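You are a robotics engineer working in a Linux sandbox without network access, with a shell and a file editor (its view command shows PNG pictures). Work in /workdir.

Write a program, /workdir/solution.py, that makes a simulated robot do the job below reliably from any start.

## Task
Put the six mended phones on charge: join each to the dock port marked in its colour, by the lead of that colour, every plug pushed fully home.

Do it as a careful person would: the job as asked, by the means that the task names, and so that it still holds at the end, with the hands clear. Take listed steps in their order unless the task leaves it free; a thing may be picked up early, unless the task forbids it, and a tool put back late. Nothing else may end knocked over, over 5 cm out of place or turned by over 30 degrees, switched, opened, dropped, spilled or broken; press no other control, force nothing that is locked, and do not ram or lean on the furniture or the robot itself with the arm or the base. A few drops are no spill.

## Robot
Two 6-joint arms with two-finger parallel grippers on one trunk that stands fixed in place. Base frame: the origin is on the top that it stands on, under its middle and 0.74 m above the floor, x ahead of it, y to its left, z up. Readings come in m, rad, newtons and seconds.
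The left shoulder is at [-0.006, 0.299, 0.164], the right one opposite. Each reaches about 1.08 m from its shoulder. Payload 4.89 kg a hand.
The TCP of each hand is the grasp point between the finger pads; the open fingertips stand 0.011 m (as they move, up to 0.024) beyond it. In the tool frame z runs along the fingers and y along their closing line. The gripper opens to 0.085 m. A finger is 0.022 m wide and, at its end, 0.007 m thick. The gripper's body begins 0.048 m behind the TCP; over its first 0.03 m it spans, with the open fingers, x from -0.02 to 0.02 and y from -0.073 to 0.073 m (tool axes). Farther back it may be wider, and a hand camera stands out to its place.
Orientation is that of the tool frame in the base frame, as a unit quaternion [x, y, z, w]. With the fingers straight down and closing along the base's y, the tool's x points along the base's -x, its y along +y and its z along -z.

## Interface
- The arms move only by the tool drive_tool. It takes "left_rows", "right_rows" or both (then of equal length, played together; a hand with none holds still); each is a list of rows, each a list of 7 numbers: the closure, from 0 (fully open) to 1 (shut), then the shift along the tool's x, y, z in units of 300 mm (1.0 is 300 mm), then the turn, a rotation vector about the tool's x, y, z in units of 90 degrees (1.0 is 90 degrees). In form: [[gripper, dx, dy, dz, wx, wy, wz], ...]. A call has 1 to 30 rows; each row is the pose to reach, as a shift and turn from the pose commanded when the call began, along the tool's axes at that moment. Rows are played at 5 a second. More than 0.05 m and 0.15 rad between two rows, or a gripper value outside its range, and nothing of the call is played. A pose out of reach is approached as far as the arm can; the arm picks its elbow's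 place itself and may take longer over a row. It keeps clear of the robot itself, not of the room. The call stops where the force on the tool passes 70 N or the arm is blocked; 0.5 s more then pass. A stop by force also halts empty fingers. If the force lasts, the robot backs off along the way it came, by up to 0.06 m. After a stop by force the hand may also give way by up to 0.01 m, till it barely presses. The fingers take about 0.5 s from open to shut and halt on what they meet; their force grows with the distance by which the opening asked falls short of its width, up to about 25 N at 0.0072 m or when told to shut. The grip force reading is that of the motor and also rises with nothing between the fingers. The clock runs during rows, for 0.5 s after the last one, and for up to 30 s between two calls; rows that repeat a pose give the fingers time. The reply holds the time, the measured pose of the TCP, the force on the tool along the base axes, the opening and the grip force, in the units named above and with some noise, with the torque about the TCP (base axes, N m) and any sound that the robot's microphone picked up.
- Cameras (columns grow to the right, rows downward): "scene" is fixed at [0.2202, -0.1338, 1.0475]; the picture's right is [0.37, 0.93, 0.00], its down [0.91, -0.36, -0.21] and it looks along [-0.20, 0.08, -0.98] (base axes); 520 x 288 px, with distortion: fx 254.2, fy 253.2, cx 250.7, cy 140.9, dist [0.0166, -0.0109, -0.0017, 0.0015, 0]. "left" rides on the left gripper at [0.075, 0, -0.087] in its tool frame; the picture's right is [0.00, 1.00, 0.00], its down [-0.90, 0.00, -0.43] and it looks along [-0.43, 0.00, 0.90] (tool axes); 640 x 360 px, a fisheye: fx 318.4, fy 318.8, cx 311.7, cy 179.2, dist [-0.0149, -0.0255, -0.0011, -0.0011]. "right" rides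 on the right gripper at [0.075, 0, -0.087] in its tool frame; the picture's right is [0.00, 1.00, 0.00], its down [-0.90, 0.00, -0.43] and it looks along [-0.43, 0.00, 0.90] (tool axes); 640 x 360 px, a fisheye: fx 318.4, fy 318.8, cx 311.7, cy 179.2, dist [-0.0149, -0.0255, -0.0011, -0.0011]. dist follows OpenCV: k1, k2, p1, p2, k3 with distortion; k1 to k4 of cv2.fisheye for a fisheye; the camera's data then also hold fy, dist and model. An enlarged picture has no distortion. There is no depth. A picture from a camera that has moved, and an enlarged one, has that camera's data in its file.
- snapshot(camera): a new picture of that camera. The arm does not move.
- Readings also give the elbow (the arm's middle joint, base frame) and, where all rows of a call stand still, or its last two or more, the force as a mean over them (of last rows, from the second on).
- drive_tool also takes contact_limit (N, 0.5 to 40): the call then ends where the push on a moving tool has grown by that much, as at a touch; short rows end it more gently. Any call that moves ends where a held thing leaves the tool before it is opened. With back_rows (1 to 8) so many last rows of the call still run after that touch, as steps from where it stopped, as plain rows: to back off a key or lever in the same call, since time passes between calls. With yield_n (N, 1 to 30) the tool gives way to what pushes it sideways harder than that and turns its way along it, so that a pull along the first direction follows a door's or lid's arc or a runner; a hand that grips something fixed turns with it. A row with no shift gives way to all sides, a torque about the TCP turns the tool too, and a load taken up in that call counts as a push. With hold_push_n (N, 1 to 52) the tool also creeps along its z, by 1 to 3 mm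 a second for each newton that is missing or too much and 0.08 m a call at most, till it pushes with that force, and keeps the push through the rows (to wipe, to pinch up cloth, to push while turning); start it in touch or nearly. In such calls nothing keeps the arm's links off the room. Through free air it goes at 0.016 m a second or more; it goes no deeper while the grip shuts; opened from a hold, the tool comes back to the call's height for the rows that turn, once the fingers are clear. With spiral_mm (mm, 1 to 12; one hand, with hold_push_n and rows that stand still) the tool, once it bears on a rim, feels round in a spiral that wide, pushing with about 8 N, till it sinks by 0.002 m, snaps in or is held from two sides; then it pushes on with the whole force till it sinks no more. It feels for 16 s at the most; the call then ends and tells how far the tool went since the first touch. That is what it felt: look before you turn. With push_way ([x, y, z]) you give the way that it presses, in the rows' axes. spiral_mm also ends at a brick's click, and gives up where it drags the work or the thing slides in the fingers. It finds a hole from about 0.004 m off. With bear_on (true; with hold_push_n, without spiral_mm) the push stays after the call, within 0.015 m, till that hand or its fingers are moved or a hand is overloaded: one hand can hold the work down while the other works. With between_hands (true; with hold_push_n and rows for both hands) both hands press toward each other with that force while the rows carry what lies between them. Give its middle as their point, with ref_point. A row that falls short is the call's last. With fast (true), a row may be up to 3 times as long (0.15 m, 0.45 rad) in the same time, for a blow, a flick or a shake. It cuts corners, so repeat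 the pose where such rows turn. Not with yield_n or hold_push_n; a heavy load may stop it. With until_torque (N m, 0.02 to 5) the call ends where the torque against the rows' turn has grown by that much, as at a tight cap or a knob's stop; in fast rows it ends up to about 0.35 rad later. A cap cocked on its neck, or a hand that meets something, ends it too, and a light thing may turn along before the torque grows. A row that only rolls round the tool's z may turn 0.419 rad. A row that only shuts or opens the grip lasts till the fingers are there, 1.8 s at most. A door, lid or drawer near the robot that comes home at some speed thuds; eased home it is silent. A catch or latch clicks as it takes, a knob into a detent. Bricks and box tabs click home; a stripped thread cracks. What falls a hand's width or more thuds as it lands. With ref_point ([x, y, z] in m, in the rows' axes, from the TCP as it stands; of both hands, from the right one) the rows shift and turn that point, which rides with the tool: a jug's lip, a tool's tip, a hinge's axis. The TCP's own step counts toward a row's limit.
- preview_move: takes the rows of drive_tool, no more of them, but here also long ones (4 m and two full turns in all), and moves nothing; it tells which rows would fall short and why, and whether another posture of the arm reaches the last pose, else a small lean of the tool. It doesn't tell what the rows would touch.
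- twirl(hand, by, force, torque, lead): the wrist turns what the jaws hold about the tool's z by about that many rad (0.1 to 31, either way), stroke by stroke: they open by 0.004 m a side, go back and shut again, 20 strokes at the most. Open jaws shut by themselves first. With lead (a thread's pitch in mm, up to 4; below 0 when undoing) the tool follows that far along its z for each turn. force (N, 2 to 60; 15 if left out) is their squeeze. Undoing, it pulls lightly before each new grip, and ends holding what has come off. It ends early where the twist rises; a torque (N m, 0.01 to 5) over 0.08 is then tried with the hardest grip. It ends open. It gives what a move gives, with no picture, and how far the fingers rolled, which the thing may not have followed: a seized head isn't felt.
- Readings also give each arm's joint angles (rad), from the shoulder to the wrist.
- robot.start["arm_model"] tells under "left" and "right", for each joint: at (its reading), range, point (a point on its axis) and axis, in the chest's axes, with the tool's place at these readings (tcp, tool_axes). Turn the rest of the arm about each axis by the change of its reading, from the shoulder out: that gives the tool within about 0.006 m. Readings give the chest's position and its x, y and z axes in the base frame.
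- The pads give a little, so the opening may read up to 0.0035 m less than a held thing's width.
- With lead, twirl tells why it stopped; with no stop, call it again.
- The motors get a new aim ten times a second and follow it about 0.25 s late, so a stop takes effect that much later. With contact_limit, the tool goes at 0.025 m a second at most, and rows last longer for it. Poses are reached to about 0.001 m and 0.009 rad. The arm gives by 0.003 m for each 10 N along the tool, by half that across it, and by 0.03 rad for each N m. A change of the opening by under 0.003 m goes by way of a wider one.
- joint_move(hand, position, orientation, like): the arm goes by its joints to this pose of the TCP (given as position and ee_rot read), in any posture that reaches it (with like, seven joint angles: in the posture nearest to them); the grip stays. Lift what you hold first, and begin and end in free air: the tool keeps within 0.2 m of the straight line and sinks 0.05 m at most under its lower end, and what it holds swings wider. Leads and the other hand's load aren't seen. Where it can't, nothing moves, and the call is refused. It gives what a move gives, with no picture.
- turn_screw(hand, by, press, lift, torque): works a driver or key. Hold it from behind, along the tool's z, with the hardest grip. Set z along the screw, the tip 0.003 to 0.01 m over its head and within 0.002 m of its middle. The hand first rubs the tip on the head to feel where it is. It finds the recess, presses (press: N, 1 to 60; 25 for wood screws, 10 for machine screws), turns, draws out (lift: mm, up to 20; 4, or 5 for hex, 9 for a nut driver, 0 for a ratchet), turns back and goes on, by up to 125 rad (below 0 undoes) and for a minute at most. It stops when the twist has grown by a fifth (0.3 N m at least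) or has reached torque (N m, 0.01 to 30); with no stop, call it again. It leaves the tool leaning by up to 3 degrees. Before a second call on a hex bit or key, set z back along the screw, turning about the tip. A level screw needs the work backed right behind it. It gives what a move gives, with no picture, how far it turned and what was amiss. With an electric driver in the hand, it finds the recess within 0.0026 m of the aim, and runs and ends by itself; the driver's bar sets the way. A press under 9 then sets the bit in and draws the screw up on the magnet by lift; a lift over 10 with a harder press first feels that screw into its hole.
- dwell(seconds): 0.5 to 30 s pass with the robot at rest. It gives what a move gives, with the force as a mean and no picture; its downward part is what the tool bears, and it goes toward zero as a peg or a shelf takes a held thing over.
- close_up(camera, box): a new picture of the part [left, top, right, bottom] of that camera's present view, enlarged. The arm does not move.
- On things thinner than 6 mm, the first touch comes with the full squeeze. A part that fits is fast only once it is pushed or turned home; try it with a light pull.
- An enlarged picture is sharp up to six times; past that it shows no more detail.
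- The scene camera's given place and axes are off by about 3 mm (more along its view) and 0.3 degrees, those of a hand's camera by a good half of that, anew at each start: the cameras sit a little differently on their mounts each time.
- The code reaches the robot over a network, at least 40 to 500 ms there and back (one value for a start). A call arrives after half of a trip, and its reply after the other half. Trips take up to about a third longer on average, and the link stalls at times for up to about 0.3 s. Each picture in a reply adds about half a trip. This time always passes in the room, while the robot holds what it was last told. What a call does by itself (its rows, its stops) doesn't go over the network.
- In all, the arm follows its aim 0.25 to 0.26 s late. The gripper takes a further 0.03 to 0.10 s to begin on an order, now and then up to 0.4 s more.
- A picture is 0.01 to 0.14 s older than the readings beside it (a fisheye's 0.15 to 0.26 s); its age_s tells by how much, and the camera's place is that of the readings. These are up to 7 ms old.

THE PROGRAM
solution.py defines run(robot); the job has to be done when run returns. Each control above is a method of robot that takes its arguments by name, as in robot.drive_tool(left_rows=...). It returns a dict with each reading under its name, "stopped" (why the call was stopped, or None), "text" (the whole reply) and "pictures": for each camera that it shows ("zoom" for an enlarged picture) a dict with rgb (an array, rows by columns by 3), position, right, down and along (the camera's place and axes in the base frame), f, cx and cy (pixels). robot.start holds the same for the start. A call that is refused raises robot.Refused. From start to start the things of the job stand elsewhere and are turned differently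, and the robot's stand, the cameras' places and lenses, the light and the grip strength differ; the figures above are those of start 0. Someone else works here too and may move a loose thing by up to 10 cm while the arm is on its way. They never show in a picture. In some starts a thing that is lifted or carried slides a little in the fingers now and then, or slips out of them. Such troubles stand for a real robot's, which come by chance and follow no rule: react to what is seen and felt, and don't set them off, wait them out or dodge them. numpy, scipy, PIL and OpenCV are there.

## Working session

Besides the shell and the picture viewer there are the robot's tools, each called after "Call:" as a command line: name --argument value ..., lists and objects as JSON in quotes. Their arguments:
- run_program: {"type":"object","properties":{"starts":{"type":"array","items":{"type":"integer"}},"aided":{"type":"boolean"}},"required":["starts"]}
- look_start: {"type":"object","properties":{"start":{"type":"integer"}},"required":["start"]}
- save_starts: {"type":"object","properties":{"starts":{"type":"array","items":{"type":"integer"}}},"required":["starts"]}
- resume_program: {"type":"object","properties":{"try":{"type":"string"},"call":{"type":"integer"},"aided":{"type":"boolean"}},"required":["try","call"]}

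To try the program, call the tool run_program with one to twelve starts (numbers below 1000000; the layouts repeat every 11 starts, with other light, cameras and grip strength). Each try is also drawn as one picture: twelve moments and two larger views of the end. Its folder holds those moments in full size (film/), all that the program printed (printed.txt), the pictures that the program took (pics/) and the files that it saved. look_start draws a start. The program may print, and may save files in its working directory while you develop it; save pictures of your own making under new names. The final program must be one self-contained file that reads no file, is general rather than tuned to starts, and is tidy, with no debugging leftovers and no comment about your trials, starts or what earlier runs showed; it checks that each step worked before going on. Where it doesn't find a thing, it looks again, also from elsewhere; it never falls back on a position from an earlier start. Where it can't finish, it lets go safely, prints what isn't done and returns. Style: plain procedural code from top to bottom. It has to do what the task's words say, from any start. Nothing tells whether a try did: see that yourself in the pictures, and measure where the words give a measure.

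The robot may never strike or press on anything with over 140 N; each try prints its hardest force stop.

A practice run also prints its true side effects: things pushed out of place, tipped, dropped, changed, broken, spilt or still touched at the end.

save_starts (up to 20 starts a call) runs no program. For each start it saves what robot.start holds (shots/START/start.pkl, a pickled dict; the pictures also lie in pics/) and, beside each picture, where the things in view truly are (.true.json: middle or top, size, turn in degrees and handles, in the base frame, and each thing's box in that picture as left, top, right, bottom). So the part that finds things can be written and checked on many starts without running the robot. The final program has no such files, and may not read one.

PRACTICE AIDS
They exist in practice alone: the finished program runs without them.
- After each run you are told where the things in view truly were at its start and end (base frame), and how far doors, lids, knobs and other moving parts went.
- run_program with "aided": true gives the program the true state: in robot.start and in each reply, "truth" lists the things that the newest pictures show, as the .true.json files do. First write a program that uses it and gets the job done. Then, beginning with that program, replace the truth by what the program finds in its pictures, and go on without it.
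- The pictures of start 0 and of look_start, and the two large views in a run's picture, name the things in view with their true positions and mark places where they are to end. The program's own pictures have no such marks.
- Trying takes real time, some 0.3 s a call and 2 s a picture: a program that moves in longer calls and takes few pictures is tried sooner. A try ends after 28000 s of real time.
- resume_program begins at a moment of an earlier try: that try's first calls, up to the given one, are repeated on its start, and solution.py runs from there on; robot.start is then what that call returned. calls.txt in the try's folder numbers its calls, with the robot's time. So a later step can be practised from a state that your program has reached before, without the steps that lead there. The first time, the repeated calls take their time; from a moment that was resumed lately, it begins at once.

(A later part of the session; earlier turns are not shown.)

```bash
cd /workdir && cat src/skills.py
```

```text
def scan(views, low, high, step):
    """A plan of a part of the bench: its points, the view that shows each, and where each colour lies."""
    shape = np.round((np.array(high) - low) / step).astype(int)
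    points = grid(np.array([*low, PLAN_HEIGHT]), np.array([step, 0, 0]), np.array([0, step, 0]), shape)
    rgb, source = plan_view(views, points)
    rays = np.array([view["eye"] for view in views])[source] - points

    def passing(height):
        return np.moveaxis(in_dock_frame(points + rays * (height - PLAN_HEIGHT) / rays[..., 2:]), -1, 0)[:2]

    for depth, side in map(passing, (0, 0.035, PHONE_TOP)):
        source[(depth > -0.002) & (side > JOB["ends"]["right"]) & (side < JOB["ends"]["left"])] = -1
    for colour, kind in JOB["home"]:
        port, body = in_dock_frame(JOB["ports"][colour][kind]), PLUGS[kind]["body"]
        depth, side = passing(port[2])
        source[(depth > -body[0] - 0.005) & (np.abs(side - port[1]) < body[1] / 2 + 0.004)] = -1
    if np.any(source >= 0):
        rgb[source < 0] = np.median(rgb[source >= 0], axis=0)
    return points, source, colour_masks(rgb, step)


def overview(hand, wide=False):
    """Pictures straight down on the bench before the dock and, if wide, beside it."""
    aims = [(0.11, -0.23), (0.11, 0), (0.11, 0.23)] + [(0.28, 0.45), (0.28, -0.45)] * wide
    views = []
    for x, y in sorted(aims, key=lambda aim: aim[1], reverse=bool(JOB[hand]["pose"][1] > 0)):
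        if travel(hand, pose(within_reach(hand, [x + 0.09, y * 0.85, 0.3], 0.27, 0.68), 0, 0.26), opening=0.085):
            views.append(take(hand, np.array([x, y, 0]), 110))
    return views


def seat_gap(views, colour, kind):
    """How far a plug stands out from home in these pictures; None if it isn't seen in its port."""
    port = JOB["ports"][colour][kind]
    view = min(views, key=lambda view: np.abs(project(view, port) / view["rgb"].shape[1::-1] - 0.5).max())
    out, score = fit_seated(view, colour, kind, port, turn(JOB["yaw"]))
    log("  seat", colour, kind, round(out * 1000, 1), round(score, 2))  #D
    return out if score > 0.35 else None


def view_from_above(hand, point, span):
    """A close picture of a place in front of the dock, or None if the hand can't get there."""
    if travel(hand, pose(within_reach(hand, [point[0] + 0.05, point[1], 0.17], 0.27, 0.68), 0, 0.15), opening=0.085):
        return take(hand, point, int(span * 1300))
    return None


def survey_leads(hand, wide):
    """Note each lead's loose plugs and the places that it covers."""
    views = overview(hand, wide)
    if not views:
        return
    low, high = ((-0.035, -0.58), (0.45, 0.58)) if wide else ((-0.035, -0.37), (JOB["face"][0], 0.37))
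    points, source, masks = scan(views, low, high, 0.001)
    for colour in COLOURS:
        if all((colour, kind) in JOB["home"] for kind in PLUGS):
            continue
        plugs = find_plugs(views, source, points, masks[colour], colour)
        JOB["plugs"][colour] = plugs if wide or colour not in JOB["slots"].values() else JOB["plugs"][colour]
        parts = ndimage.label(ndimage.binary_dilation(masks[colour], iterations=4))[0]
        own = [parts[np.linalg.norm(points - body_middle(plug), axis=-1) < 0.005] for plug in plugs.values()]
        JOB["covers"][colour] = in_dock_frame(points[masks[colour] & np.isin(parts, np.concatenate([[], *own]))])
        for plug in plugs.values():
            plug["clutter"] = finger_room(plug, clutter_round(plug, points, masks))[0]
        log("  lead", colour, [(k, np.round(body_middle(p)[:2] * 1000).tolist(), round(np.degrees(p["yaw"])), round(p["roll"]), round(p["score"], 2), round(p["clutter"], 2)) for k, p in plugs.items()], np.percentile(JOB["covers"][colour][:, 1], [1, 99]) if len(JOB["covers"][colour]) else "")  #D


def within_reach(hand, place, near, far):
    """The place moved straight toward or away from the arm's foot till it lies between these distances."""
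    arm = np.array(place[:2]) - JOB[hand]["foot"]
    distance = np.linalg.norm(arm)
    return np.array([*(JOB[hand]["foot"] + arm / distance * np.clip(distance, near, far)), place[2]])


def grip_width(plug):
    return PLUGS[plug["kind"]]["body"][2 if plug["roll"] else 1]


def grip_point(plug):
    return plug["place"] - turn(plug["yaw"])[:, 0] * PLUGS[plug["kind"]]["ahead"]


def clutter_round(plug, points, masks):
    """The spots of leads near a plug, itself left out, in its own axes from where it is gripped."""
    step = np.linalg.norm(points[1, 0] - points[0, 0])
    spots = (points[np.any(list(masks.values()), axis=0)] - grip_point(plug)) @ turn(plug["yaw"])
    own = (np.abs(spots[:, 1]) < grip_width(plug) / 2 + 0.002) & (spots[:, 0] > -0.02)
    return spots[~own & (np.linalg.norm(spots, axis=1) < 0.04)], step ** 2


def finger_room(plug, clutter, twist=0.0):
    """The opening and the sideways shift that keep the fingers off other things, and what is still in the way (cm2)."""
    spots, area = clutter
    spots = spots @ turn(twist)
    width = grip_width(plug) + 0.024 * abs(np.sin(twist))
    choices = []
    for gaps in [(a, b) for a in (0.005, 0.003, 0.0018) for b in (0.005, 0.003, 0.0018)]:
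        under = (np.abs(spots[:, 0]) < 0.0125) & (spots[:, 1] < width / 2 + gaps[0] + 0.0085) & (spots[:, 1] > -width / 2 - gaps[1] - 0.0085)
        choices.append((under.sum() * area * 1e4, width + sum(gaps), (gaps[0] - gaps[1]) / 2))
    return min(choices, key=lambda choice: choice[0] - 12 * choice[1])


def fixtures(home):
    """Points on the dock's outline and on these plugs in their ports, which the gripper has to miss."""
    low, high = JOB["ends"]["right"], JOB["ends"]["left"]
    rim = [(0, side) for side in np.arange(low, high, 0.005)] + [(depth, side) for depth in np.arange(0, 0.2, 0.005) for side in (low, high)]
    points = [spot(depth, side, height) for depth, side in rim for height in (0.005, 0.04, PHONE_TOP)]
    for colour, kind in home:
        length, width, height = PLUGS[kind]["body"]
        corners = [(-depth, side * width / 2, height / 2) for depth in (0.008, 0.016, length) for side in (-1, 1)] + [(-length - 0.008, 0, 0.002)]
        points += list(JOB["ports"][colour][kind] + corners @ turn(JOB["yaw"]).T)
    return np.array(points)


def clearance(points, tips, axes, opening):
    """How far these points stay from the fingers, their links and the gripper's body."""
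    along, across, above = ((points - tips) @ axes).T
    links = np.maximum(np.abs(along) - np.interp(above, [0.015, 0.019], [0.011, 0.0135]),
                       np.abs(across) - np.interp(above, [0, 0.019, 0.047, 0.093], [*(opening / 2 + np.array([0.008, 0.013, 0.03])), 0.068]))
    body = np.maximum(np.abs(along) - np.interp(above, [0.048, 0.06, 0.08, 0.095], [0.011, 0.02, 0.02, 0.04]), np.abs(across) - opening / 2 - 0.012)
    return np.maximum(np.minimum(links, body), -above).min()


def grasps(plug, clutter, home):
    """Ways to grip a plug that keep the gripper off the dock and the plugs in it, the plainest first:
    pose and opening. Fingers that are set a little askew turn the plug into line as they shut."""
    points = fixtures(home)
    floor = plug["place"][2] - PLUGS[plug["kind"]]["body"][1 if plug["roll"] else 2] / 2
    for pitch, roll in ((0, 0), (-0.15, 0), (0.15, 0), (-0.3, 0), (0.3, 0), (0, 0.1), (0, -0.1), (-0.45, 0), (0.6, 0)):
        ways = []
        for twist in (0, 0.15, -0.15, 0.3, -0.3, 0.45, -0.45):
            blocked, opening, shift = finger_room(plug, clutter, twist)
            axes = turn(plug["yaw"] + twist, pitch, roll)
            tips = grip_point(plug) + axes[:, 1] * shift
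            tips[2] = floor + 0.0003 + 0.011 * abs(np.sin(pitch)) + opening / 2 * abs(np.sin(roll))
            room = clearance(points, tips, axes, opening)
            if room > 0.002:
                cost = abs(twist) + 2 * blocked - 100 * min(room, 0.005)
                ways.append((cost, pose(tips + axes[:, 2] * FINGERTIPS, plug["yaw"] + twist, pitch, roll), opening))
        if ways:
            yield min(ways, key=lambda way: way[0])[1:]


def raised(goal, height=SAFE_HEIGHT):
    return pose([*goal[:2], height], *goal[3:])


def approach(hand, colour, plug, clutter):
    """Go above the plainest grip that the arm can reach all the way down, and return it.
    Every second failure with this plug rules out one more."""
    now, skip = JOB[hand]["pose"], JOB["failures"].get((hand, colour, plug["kind"]), 0) // 2
    ways = list(grasps(plug, clutter, JOB["home"] - {(colour, plug["kind"])}))
    for goal, opening in ways[skip:] + ways[:skip]:
        goal[3] = wrap(goal[3] + 1.2 * SIDE[hand]) - 1.2 * SIDE[hand]
        if reaches(hand, raised(now, max(now[2], SAFE_HEIGHT)), raised(goal), goal):
            return (goal, opening) if travel(hand, raised(goal), opening) else None
    log("  no reach", len(ways))  #D
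    return None


def find_near(view, colour, kind, guess, span):
    """Find a plug again in a close picture: its pose and what lies round it."""
    points, source, masks = scan([view], guess[:2] - span, guess[:2] + span, 0.0005)
    plug = find_plugs([view], source, points, masks[colour], colour).get(kind)
    return plug and (plug, clutter_round(plug, points, masks))


def holding(hand):
    return abs(JOB["reply"][hand + "_width"] - JOB["held"]["width"]) < 0.0025


def let_go(hand, back=0.0):
    """Open a little, draw back and rise."""
    arm = JOB[hand]
    drive(hand, [arm["pose"]] * 2, JOB["reply"][hand + "_width"] + 0.01)
    resync(hand)
    clear = arm["pose"] - pose(JOB["inward"] * back)
    move(hand, clear, raised(clear, max(clear[2], SAFE_HEIGHT + 0.01)), speed=0.08)
    JOB["held"] = None


def lower(hand, goal):
    """Go straight down to the pose, ever more gently; how far above it the hand was stopped."""
    near = raised(goal, goal[2] + 0.013)
    if drive(hand, path(JOB[hand]["pose"], [near], 0.025), contact_limit=5):
        drive(hand, path(JOB[hand]["pose"], [goal], 0.008), contact_limit=3)
    return measured(hand)[0][2] - goal[2]


def seize(hand, colour, plug, goal):
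    """Go down round the plug and shut the fingers on it."""
    short = lower(hand, goal)
    log("  short", round(short * 1000, 1))  #D
    if short < 0.004:
        place = measured(hand)[0]
        drive(hand, [JOB[hand]["pose"]] * 3, 0)
        offset = turn(*goal[3:]).T @ (grip_point(plug) - place) * [1, 0, 1] + turn(0, -goal[4])[:, 0] * PLUGS[plug["kind"]]["ahead"]
        JOB["held"] = {"colour": colour, "kind": plug["kind"], "width": grip_width(plug), "roll": plug["roll"], "offset": offset, "pitch": -goal[4]}
        if holding(hand):
            return True
    let_go(hand)
    return False


def pick(hand, colour, kind):
    """Look at a plug that lies on the bench from close above, grip it and lift it."""
    plug = JOB["plugs"][colour][kind]
    grip = approach(hand, colour, plug, NO_CLUTTER)
    for _ in range(4):
        if not grip:
            return False
        seen_from, guess = JOB[hand]["pose"], body_middle(plug)
        for span in (0.04, 0.115):
            seen = find_near(take(hand, guess, int(span * 1500)), colour, kind, guess, span)
            if seen:
                break
        else:
            del JOB["plugs"][colour][kind]
            return False
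        plug, clutter = seen
        log("  look", colour, kind, np.round(body_middle(plug) * 1000, 1), round(np.degrees(plug["yaw"]), 1), plug["roll"], round(plug["score"], 2), finger_room(plug, clutter), truth_of(colour, kind))  #D
        JOB["plugs"][colour][kind] = plug
        grip = approach(hand, colour, plug, clutter)
        if grip and np.linalg.norm(body_middle(plug) - guess) < 0.015 and abs(grip[0][3] - seen_from[3]) < 0.5:
            return seize(hand, colour, plug, grip[0]) and move(hand, raised(grip[0], grip[0][2] + 0.02), speed=0.05) and holding(hand)
    return False


def seated(colour, kind):
    place = JOB["ports"][colour][kind] - JOB["inward"] * JOB["ajar"].get((colour, kind), 0)
    return {"kind": kind, "place": place, "yaw": JOB["yaw"], "roll": 0.0}


def unplug(hand, colour, kind):
    """Grip a plug in its port and draw it out."""
    plug = seated(colour, kind)
    grip = approach(hand, colour, plug, NO_CLUTTER)
    if not grip or not seize(hand, colour, plug, grip[0]):
        return False
    JOB["home"].remove((colour, kind))
    JOB["ajar"].pop((colour, kind), None)
    return draw_back(hand, 0.022) and holding(hand)


def draw_back(hand, distance):
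    """Move straight away from the dock; a pop heard on the way is that of the held plug."""
    heard = set(JOB["heard"])
    clear = move(hand, JOB[hand]["pose"] - pose(JOB["inward"] * distance), speed=0.02)
    JOB["heard"] = heard
    return clear


def placing(tip, yaw, lean=0.7):
    """The hand's pose that puts the held plug's tip there, level as far as the hand may lean forward."""
    held = JOB["held"]
    pitch = np.clip(-held["pitch"], -0.35, lean)
    offset = held["offset"] + turn(0, held["pitch"])[:, 0] * PLUGS[held["kind"]]["tip"][0]
    return pose(tip - turn(yaw, pitch) @ offset, yaw, pitch)


def put_down(hand, tip, spare=0.0):
    """Lay the held plug on the bench with its tip at that place, and let go. One that may have turned in the
    fingers is given room to spare underneath, so that its cable isn't kinked."""
    held = JOB["held"]
    goal = placing(np.array([*tip[:2], PLUGS[held["kind"]]["body"][2] / 2 + 0.001]), JOB["yaw"])
    goal[2] = max(goal[2], FINGERTIPS + 0.001) + spare
    if held["roll"]:
        goal += pose([0, 0, 0.008], roll=0.7)
    if move(hand, raised(goal, max(min(JOB[hand]["pose"][2], SAFE_HEIGHT), goal[2] + 0.02)), speed=0.08):
        lower(hand, goal)
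    expect(held["colour"], held["kind"], tip)
    let_go(hand)


def expect(colour, kind, tip):
    place = np.array([*tip[:2], PLUGS[kind]["body"][2] / 2]) - JOB["inward"] * PLUGS[kind]["tip"][0]
    JOB["plugs"][colour][kind] = {"kind": kind, "place": place, "yaw": JOB["yaw"], "roll": 0.0}


def carry(hand, loose_tip, held_tip):
    """Lift the lead by the held plug till it hangs free, and lay it out as a loop that opens toward the dock:
    the loose plug's tip comes down on its place, and the held plug ends above its own. A lead keeps the
    curl that it lay in, which draws the loose plug to one side, so that is put down short of its place."""
    now, held = JOB[hand]["pose"], JOB["held"]
    expect(held["colour"], OTHER[held["kind"]], loose_tip)
    curl = JOB["across"] * JOB["curl"] * (1 if held["kind"] == "large" else -1)
    loose_tip = loose_tip - JOB["inward"] * 0.022 - curl * np.interp((loose_tip - held_tip) @ curl, [-0.04, 0.04, 0.07], [0.046, 0.027, 0])
    level = (JOB["yaw"], np.clip(-held["pitch"], -0.35, 0.7), 0)
    over_dock = max(abs(now[1]), abs(loose_tip[1])) > 0.35
    top = HANG_DOWN + (0.11 if over_dock else 0.06)
    hover = loose_tip + JOB["inward"] * HANG_BACK
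    route = [raised(now)]
    if abs(now[1]) > 0.35:
        route += [raised(now, top)]
    else:
        start = within_reach(hand, [max(now[0], 0.18), np.clip(now[1], -0.22, 0.22), 0], 0.28, 0.66)
        route += [pose([*start[:2], 0.2], *now[3:]), pose([*start[:2], top], *level)]
    if over_dock:
        route += [pose([0.3, 0.17 * SIDE[hand], top], *level)]
    route += [pose([*hover[:2], top], *level), pose([*hover[:2], HANG_DOWN + 0.035], *level)]
    if not move(hand, *route, speed=0.13) or not holding(hand):
        return False
    take_in(JOB["robot"].dwell(seconds=1.5))
    end = placing(held_tip, JOB["yaw"])
    bend = within_reach(hand, (loose_tip + held_tip) / 2 - JOB["inward"] * 0.03, 0.275, 0.7)
    route = [pose([*hover[:2], HANG_DOWN - 0.005], *level), pose([*bend[:2], 0.15], *level), raised(end)]
    return move(hand, *route, speed=0.07) and holding(hand)


def insert(hand):
    """Feel the held plug into its port, push it till it snaps home, and let go."""
    held, arm = JOB["held"], JOB[hand]
    port, length = JOB["ports"][held["colour"]][held["kind"]], PLUGS[held["kind"]]["tip"][0]

    def aim(depth):
        return placing(port + JOB["inward"] * depth, JOB["yaw"], 0.02)

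    def push(force, rows, **options):
        drive(hand, [arm["pose"]] * rows, hold_push_n=force, push_way=(arm["axes"].T @ JOB["inward"]).tolist(), **options)
        log("  pushed", force, "snap" in JOB["heard"], np.round((measured(hand)[0] - aim(0)[:3]) * 1000, 1))  #D
        return "snap" in JOB["heard"]

    stand = aim(-0.012 - 0.8 * port[2])
    height = max(stand[2], arm["pose"][2], 0.07)
    if not move(hand, raised(arm["pose"], height), raised(stand, height), stand, aim(-0.008), speed=0.06) or not holding(hand):
        return False
    take(hand, port - JOB["inward"] * 0.025, 75); log("  grip", truth_of(held["colour"], held["kind"]), np.round(arm["axes"].T @ (np.array((truth_of(held["colour"], held["kind"]) or [[port]])[0][0]) - port) * 1000, 1))  #D
    JOB["heard"].discard("snap")
    drive(hand, path(arm["pose"], [aim(length)], 0.008), contact_limit=4)
    log("  touch", np.round((measured(hand)[0] - aim(0)[:3]) * 1000, 1))  #D
    home = "snap" in JOB["heard"] or push(8, 3, spiral_mm=4)
    if not home and "sank" in (JOB["reply"]["stopped"] or ""):
        home = push(17, 7) or push(25, 7)
    if home:
        let_go(hand, 0.004)
    else:
        draw_back(hand, 0.02)
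    return home
def truth_of(colour, kind):  #D
    t = JOB.get("truth") or []  #D
    return [(x["centre"], x["yaw"], x.get("tilt")) for x in (t["things"] if isinstance(t, dict) else t) if x["name"] == colour + " " + kind + " plug"]  #D
```

```bash
cd /workdir && cat src/plan.py
```

```text
def begin(robot):
    JOB.update(robot=robot, reply=robot.start, heard=set(), out="left", held=None, home=set(), ajar={}, laid=set(), slots={},
               failures={}, lays={colour: 0 for colour in COLOURS},
               plugs={colour: {} for colour in COLOURS}, covers={colour: np.zeros((0, 3)) for colour in COLOURS})
    for hand in SIDE:
        JOB[hand] = {"pose": np.zeros(6), "closure": 0.0, "mount": np.zeros(6), "cast": np.ones(3),
                     "foot": np.array(robot.start["arm_model"][hand]["point"][0][:2])}
        resync(hand)
        place, axes = measured(hand)
        lens = robot.start["pictures"][hand]
        JOB[hand]["lens"] = dict(lens, eye=axes.T @ (lens["position"] - place), axes=np.array([lens["right"], lens["down"], lens["along"]]) @ axes)
    park("right")


def prepare(hand):
    """Bring the hand out and, the first time, balance and calibrate its camera."""
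    take_over(hand)
    if not JOB[hand].get("ready"):
        view = survey_dock(hand)
        JOB[hand]["ready"] = bool(view) and calibrate(hand)
        if JOB[hand]["ready"] and not JOB[OTHER[hand]].get("ready"):
            find_ports(mounted(view, JOB[hand]["mount"]))
    return JOB[hand]["ready"]


def strain(hand, place):
    """0 where the hand reaches the bench with ease, 1 where it must lean, and more beyond its reach."""
    own, other = (np.linalg.norm(place[:2] - JOB[arm]["foot"]) for arm in (hand, OTHER[hand]))
    if not 0.24 < own < 0.8:
        return 20
    return float(own < 0.268 or other < 0.165 or np.linalg.norm(place[:2]) < 0.095)


def rest(colour, kind):
    """Where a plug's tip is laid on the bench to wait in front of its port."""
    return spot(-0.05, in_dock_frame(JOB["ports"][colour][kind])[1], 0)


def gap(colour):
    """How far the phone's port lies from the dock port, counted toward the side that the leads curl to."""
    return (JOB["ports"][colour]["small"] - JOB["ports"][colour]["large"]) @ JOB["across"] * JOB["curl"]


def lane(colour):
    """The stretch along the dock that a lead covers while it is laid out."""
    side = in_dock_frame(JOB["ports"][colour]["large"])[1]
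    reach = side + JOB["curl"] * np.array([-0.005, 0.05, gap(colour) if gap(colour) > 0 else gap(colour) - 0.03])
    return reach.min() - 0.012, reach.max() + 0.012


def obstacles(waiting):
    """For each waiting lead, those that lie in its lane, and those with a narrower loop that must be laid first."""
    def lies_in(other, low, high):
        depth, side, _ = JOB["covers"][other].T
        return np.sum((depth > -0.17) & (depth < 0) & (side > low) & (side < high)) > 30

    def nests_in(other, low, high):
        return all(low < in_dock_frame(port)[1] < high for port in JOB["ports"][other].values())

    return [{colour: {other for other in waiting if other != colour and test(other, *lane(colour))} for colour in waiting}
            for test in (lies_in, nests_in)]


def laid_without(lying, first, aside):
    """How many leads can be laid one after another once these are set aside."""
    laid = set()
    for _ in lying:
        laid = {colour for colour in lying if lying[colour] <= laid | aside and first[colour] <= laid}
    return len(laid)


def effort(hand, colour, kind):
    """How hard it is for this hand to take that plug and bring it to the dock; 30 or more where it can't or needn't."""
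    waiting, tried = colour not in JOB["laid"], JOB["failures"].get((hand, colour, kind), 0)
    if (colour, kind) in JOB["home"]:
        plug = seated(colour, kind) if waiting or (colour, kind) in JOB["ajar"] else None
    else:
        plug = None if waiting and (colour, OTHER[kind]) in JOB["home"] else JOB["plugs"][colour].get(kind)
    if not plug or tried > 3:
        return 99
    port = JOB["ports"][colour]["large" if waiting else kind]
    cost = 2 * strain(hand, grip_point(plug)) + 30 * strain(hand, port - JOB["inward"] * 0.045) + 2.5 * tried + 0.6 * (hand != JOB["out"])
    return cost + waiting * (2.5 * (kind == "small") + 4 * min(plug.get("clutter", 0), 0.6))


def free_slots(hand):
    """The places beside the dock, on this hand's side, where a lead can be set aside."""
    return [slot for slot in range(2) if (hand, slot) not in JOB["slots"]]


def to_set_aside(costs, lying, first):
    """The cheapest picks whose leads, once set aside, let the most leads be laid without burying another."""
    def worth(choice):
        picks = [pick for pick in choice if pick]
        counts = {hand: sum(pick[0] == hand for pick in picks) for hand in SIDE}
        if any(counts[hand] > len(free_slots(hand)) for hand in SIDE):
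            return -np.inf
        far = sum(sum(free_slots(hand)[:counts[hand]]) for hand in SIDE)
        return 20 * laid_without(lying, first, {pick[1] for pick in picks}) - sum(2 + costs[pick] for pick in picks) - 2 * far

    options = [[None] + [min(picks, key=costs.get) for hand in SIDE if (picks := [pick for pick in costs if pick[:2] == (hand, colour)])]
               for colour in lying if colour not in JOB["slots"].values()]
    return [pick for pick in max(product(*options), key=worth) if pick]


def next_step():
    """The best thing to do next: the hand, the plug, and whether it goes to its port or its lead is set aside.

    All large plugs go in before any small one, since the gripper hardly fits under a small plug that is home.
    A lead is laid out only where it buries no other, and narrow loops come before the wide ones round them."""
    waiting = [colour for colour in COLOURS if colour not in JOB["laid"]]
    lying, first = obstacles(waiting)
    costs = {pick: cost for pick in product(SIDE, COLOURS, PLUGS) if (cost := effort(*pick)) < 30}
    steps = [(costs[pick] + 3, *pick, "aside") for pick in to_set_aside(costs, lying, first)]
    for (hand, colour, kind), cost in costs.items():
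        if colour in waiting:
            hindered = len(lying[colour]) + 2 * len(first[colour])
            steps.append((cost + (20 + 3 * hindered if hindered else 0), hand, colour, kind, "port"))
        else:
            steps.append((cost + (kind == "small") * (80 + 60 * abs(gap(colour)) + 20 * ((colour, "large") not in JOB["home"])), hand, colour, kind, "port"))
    log("blocked", lying, first, [(round(float(s[0]), 1), *s[1:]) for s in sorted(steps)[:4]])  #D
    return min(steps)[1:] if steps else None


def lay_loose(hand, middle):
    """Lay the held lead out as a narrow loop round that place, with both its plugs on the bench."""
    half = JOB["across"] * JOB["curl"] * (0.022 if JOB["held"]["kind"] == "small" else -0.022)
    if not carry(hand, middle - half, middle + half):
        return False
    put_down(hand, middle + half)
    return True


def do_step(hand, colour, kind, goal):
    laid = colour in JOB["laid"]
    plugging = goal == "port" and (kind == "large" or laid)
    if not prepare(hand) or plugging and not locate_port(hand, colour, kind):
        return False
    if not (unplug if (colour, kind) in JOB["home"] else pick)(hand, colour, kind):
        return False
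    JOB["slots"] = {slot: lead for slot, lead in JOB["slots"].items() if lead != colour}
    if goal == "aside":
        slot = free_slots(hand)[0]
        if not lay_loose(hand, spot(0.145, JOB["ends"][hand] + (0.09 + 0.105 * slot) * SIDE[hand], 0)):
            return False
        JOB["slots"][hand, slot] = colour
        return True
    if not laid:
        if not plugging or JOB["held"]["roll"]:
            return lay_loose(hand, spot(-0.06, np.mean(lane(colour)), 0))
        shift = turn(2.1 * JOB["lays"][colour])[:, 0] * 0.008 * (JOB["lays"][colour] > 0)
        if not carry(hand, rest(colour, "small") + shift, rest(colour, "large")):
            return False
        JOB["laid"].add(colour)
        JOB["lays"][colour] += 1
    if JOB["held"]["roll"] or not insert(hand):
        return False
    JOB["home"].add((colour, kind))
    return True


def recover(hand):
    """After a step that failed: lay down what is still held in front of the dock, and rise."""
    if JOB["held"] and JOB["reply"][hand + "_width"] > 0.002:
        now = JOB[hand]["pose"]
        if now[2] > SAFE_HEIGHT:
            move(hand, pose(within_reach(hand, [0.17, np.clip(now[1], -0.2, 0.2), now[2]], 0.28, 0.66), *now[3:]), speed=0.1)
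        put_down(hand, spot(-0.05, in_dock_frame(JOB[hand]["pose"][:3])[1], 0), 0.018)
    elif JOB["held"]:
        let_go(hand)


def note_curl():
    """Which side of its large plug a lead's small plug lies on."""
    sides = [(plugs["small"]["place"] - plugs["large"]["place"]) @ turn(plugs["large"]["yaw"])[:, 1]
             for plugs in JOB["plugs"].values() if len(plugs) == 2]
    JOB["curl"] = -1 if np.sum(np.sign(sides)) < 0 else 1


def review(hand):
    """A lead has to be laid anew if the plug that is due can't be gripped as it lies, even on a closer look."""
    def handy(plug):
        home = JOB["home"] | {(other, "large") for other in COLOURS if kind == "small"}
        return plug and not plug["roll"] and any(grasps(plug, NO_CLUTTER, home))

    for colour in sorted(JOB["laid"]):
        kind = next((kind for kind in PLUGS if (colour, kind) not in JOB["home"]), None)
        if not kind:
            continue
        plug = JOB["plugs"][colour].get(kind)
        if not handy(plug):
            guess = body_middle(plug) if plug else rest(colour, kind)
            view = view_from_above(hand, guess, 0.07)
            seen = view and find_near(view, colour, kind, guess, 0.07)
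            if seen:
                plug = JOB["plugs"][colour][kind] = seen[0]
        tried = [(arm, colour, kind) for arm in SIDE]
        if JOB["lays"][colour] < 4 and (not handy(plug) or sum(JOB["failures"].get(pick, 0) for pick in tried) > 3):
            log("  note: lay anew", colour, kind, plug and (np.round(body_middle(plug) * 1000).tolist(), round(np.degrees(plug["yaw"])), plug["roll"]))  #D
            JOB["laid"].remove(colour)
            JOB["failures"] = {pick: count for pick, count in JOB["failures"].items() if pick not in tried}


def check_seats(hand):
    """Look at every plug that went in, closely where in doubt, and note those that have come out."""
    JOB["heard"].discard("pop")
    views = overview(hand)
    for colour, kind in sorted(JOB["home"] if views else []):
        out = seat_gap(views, colour, kind)
        if len(JOB["home"]) == 12: out = None  #D
        if out is None or out > 0.002:
            view = view_from_above(hand, JOB["ports"][colour][kind] - JOB["inward"] * 0.015, 0.045)
            out = seat_gap([view], colour, kind) if view else out
            if out is None or out > 0.003: log("  note: seat", colour, kind, out)  #D
        if out is None:
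            JOB["home"].remove((colour, kind))
        elif out > 0.003:
            JOB["ajar"][colour, kind] = out


def lost():
    """The leads with no plug in a port and none found on the bench."""
    return [colour for colour in COLOURS if not JOB["plugs"][colour] and not any((colour, kind) in JOB["home"] for kind in PLUGS)]


def work():
    """Step by step, with a new look at the bench before each, till nothing is left that can be done."""
    checks = 0
    for _ in range(70):
        if "pop" in JOB["heard"]:
            check_seats(JOB["out"])
        if len(JOB["home"]) < 12:
            survey_leads(JOB["out"], False)
            if lost():
                survey_leads(JOB["out"], True)
            if "curl" not in JOB:
                note_curl()
            review(JOB["out"])
        step = next_step()
        log("STEP", step, "lost", lost(), "t", JOB["reply"]["t"])  #D
        if step:
            done = do_step(*step)
            log("DONE" if done else "FAILED", step)  #D
            if not done:
                JOB["failures"][step[:3]] = JOB["failures"].get(step[:3], 0) + 1
                recover(step[0])
            if sum(JOB["failures"].values()) > 7: return  #D
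            continue
        check_seats(JOB["out"])
        checks += 1
        if len(JOB["home"]) == 12 and not JOB["ajar"] or checks > 2:
            return


def run(robot):
    begin(robot)
    if prepare("left"):
        work()
    now = JOB[JOB["out"]]["pose"]
    move(JOB["out"], raised(now, max(now[2], 0.2)), pose([0.25, 0.1 * SIDE[JOB["out"]], 0.3]), opening=0.085)
    missing = [f"{colour} {kind} plug" for colour, kind in product(COLOURS, PLUGS) if (colour, kind) not in JOB["home"] - set(JOB["ajar"])]
    print("Not pushed home: " + ", ".join(missing) if missing else "All six phones are on charge.")
```

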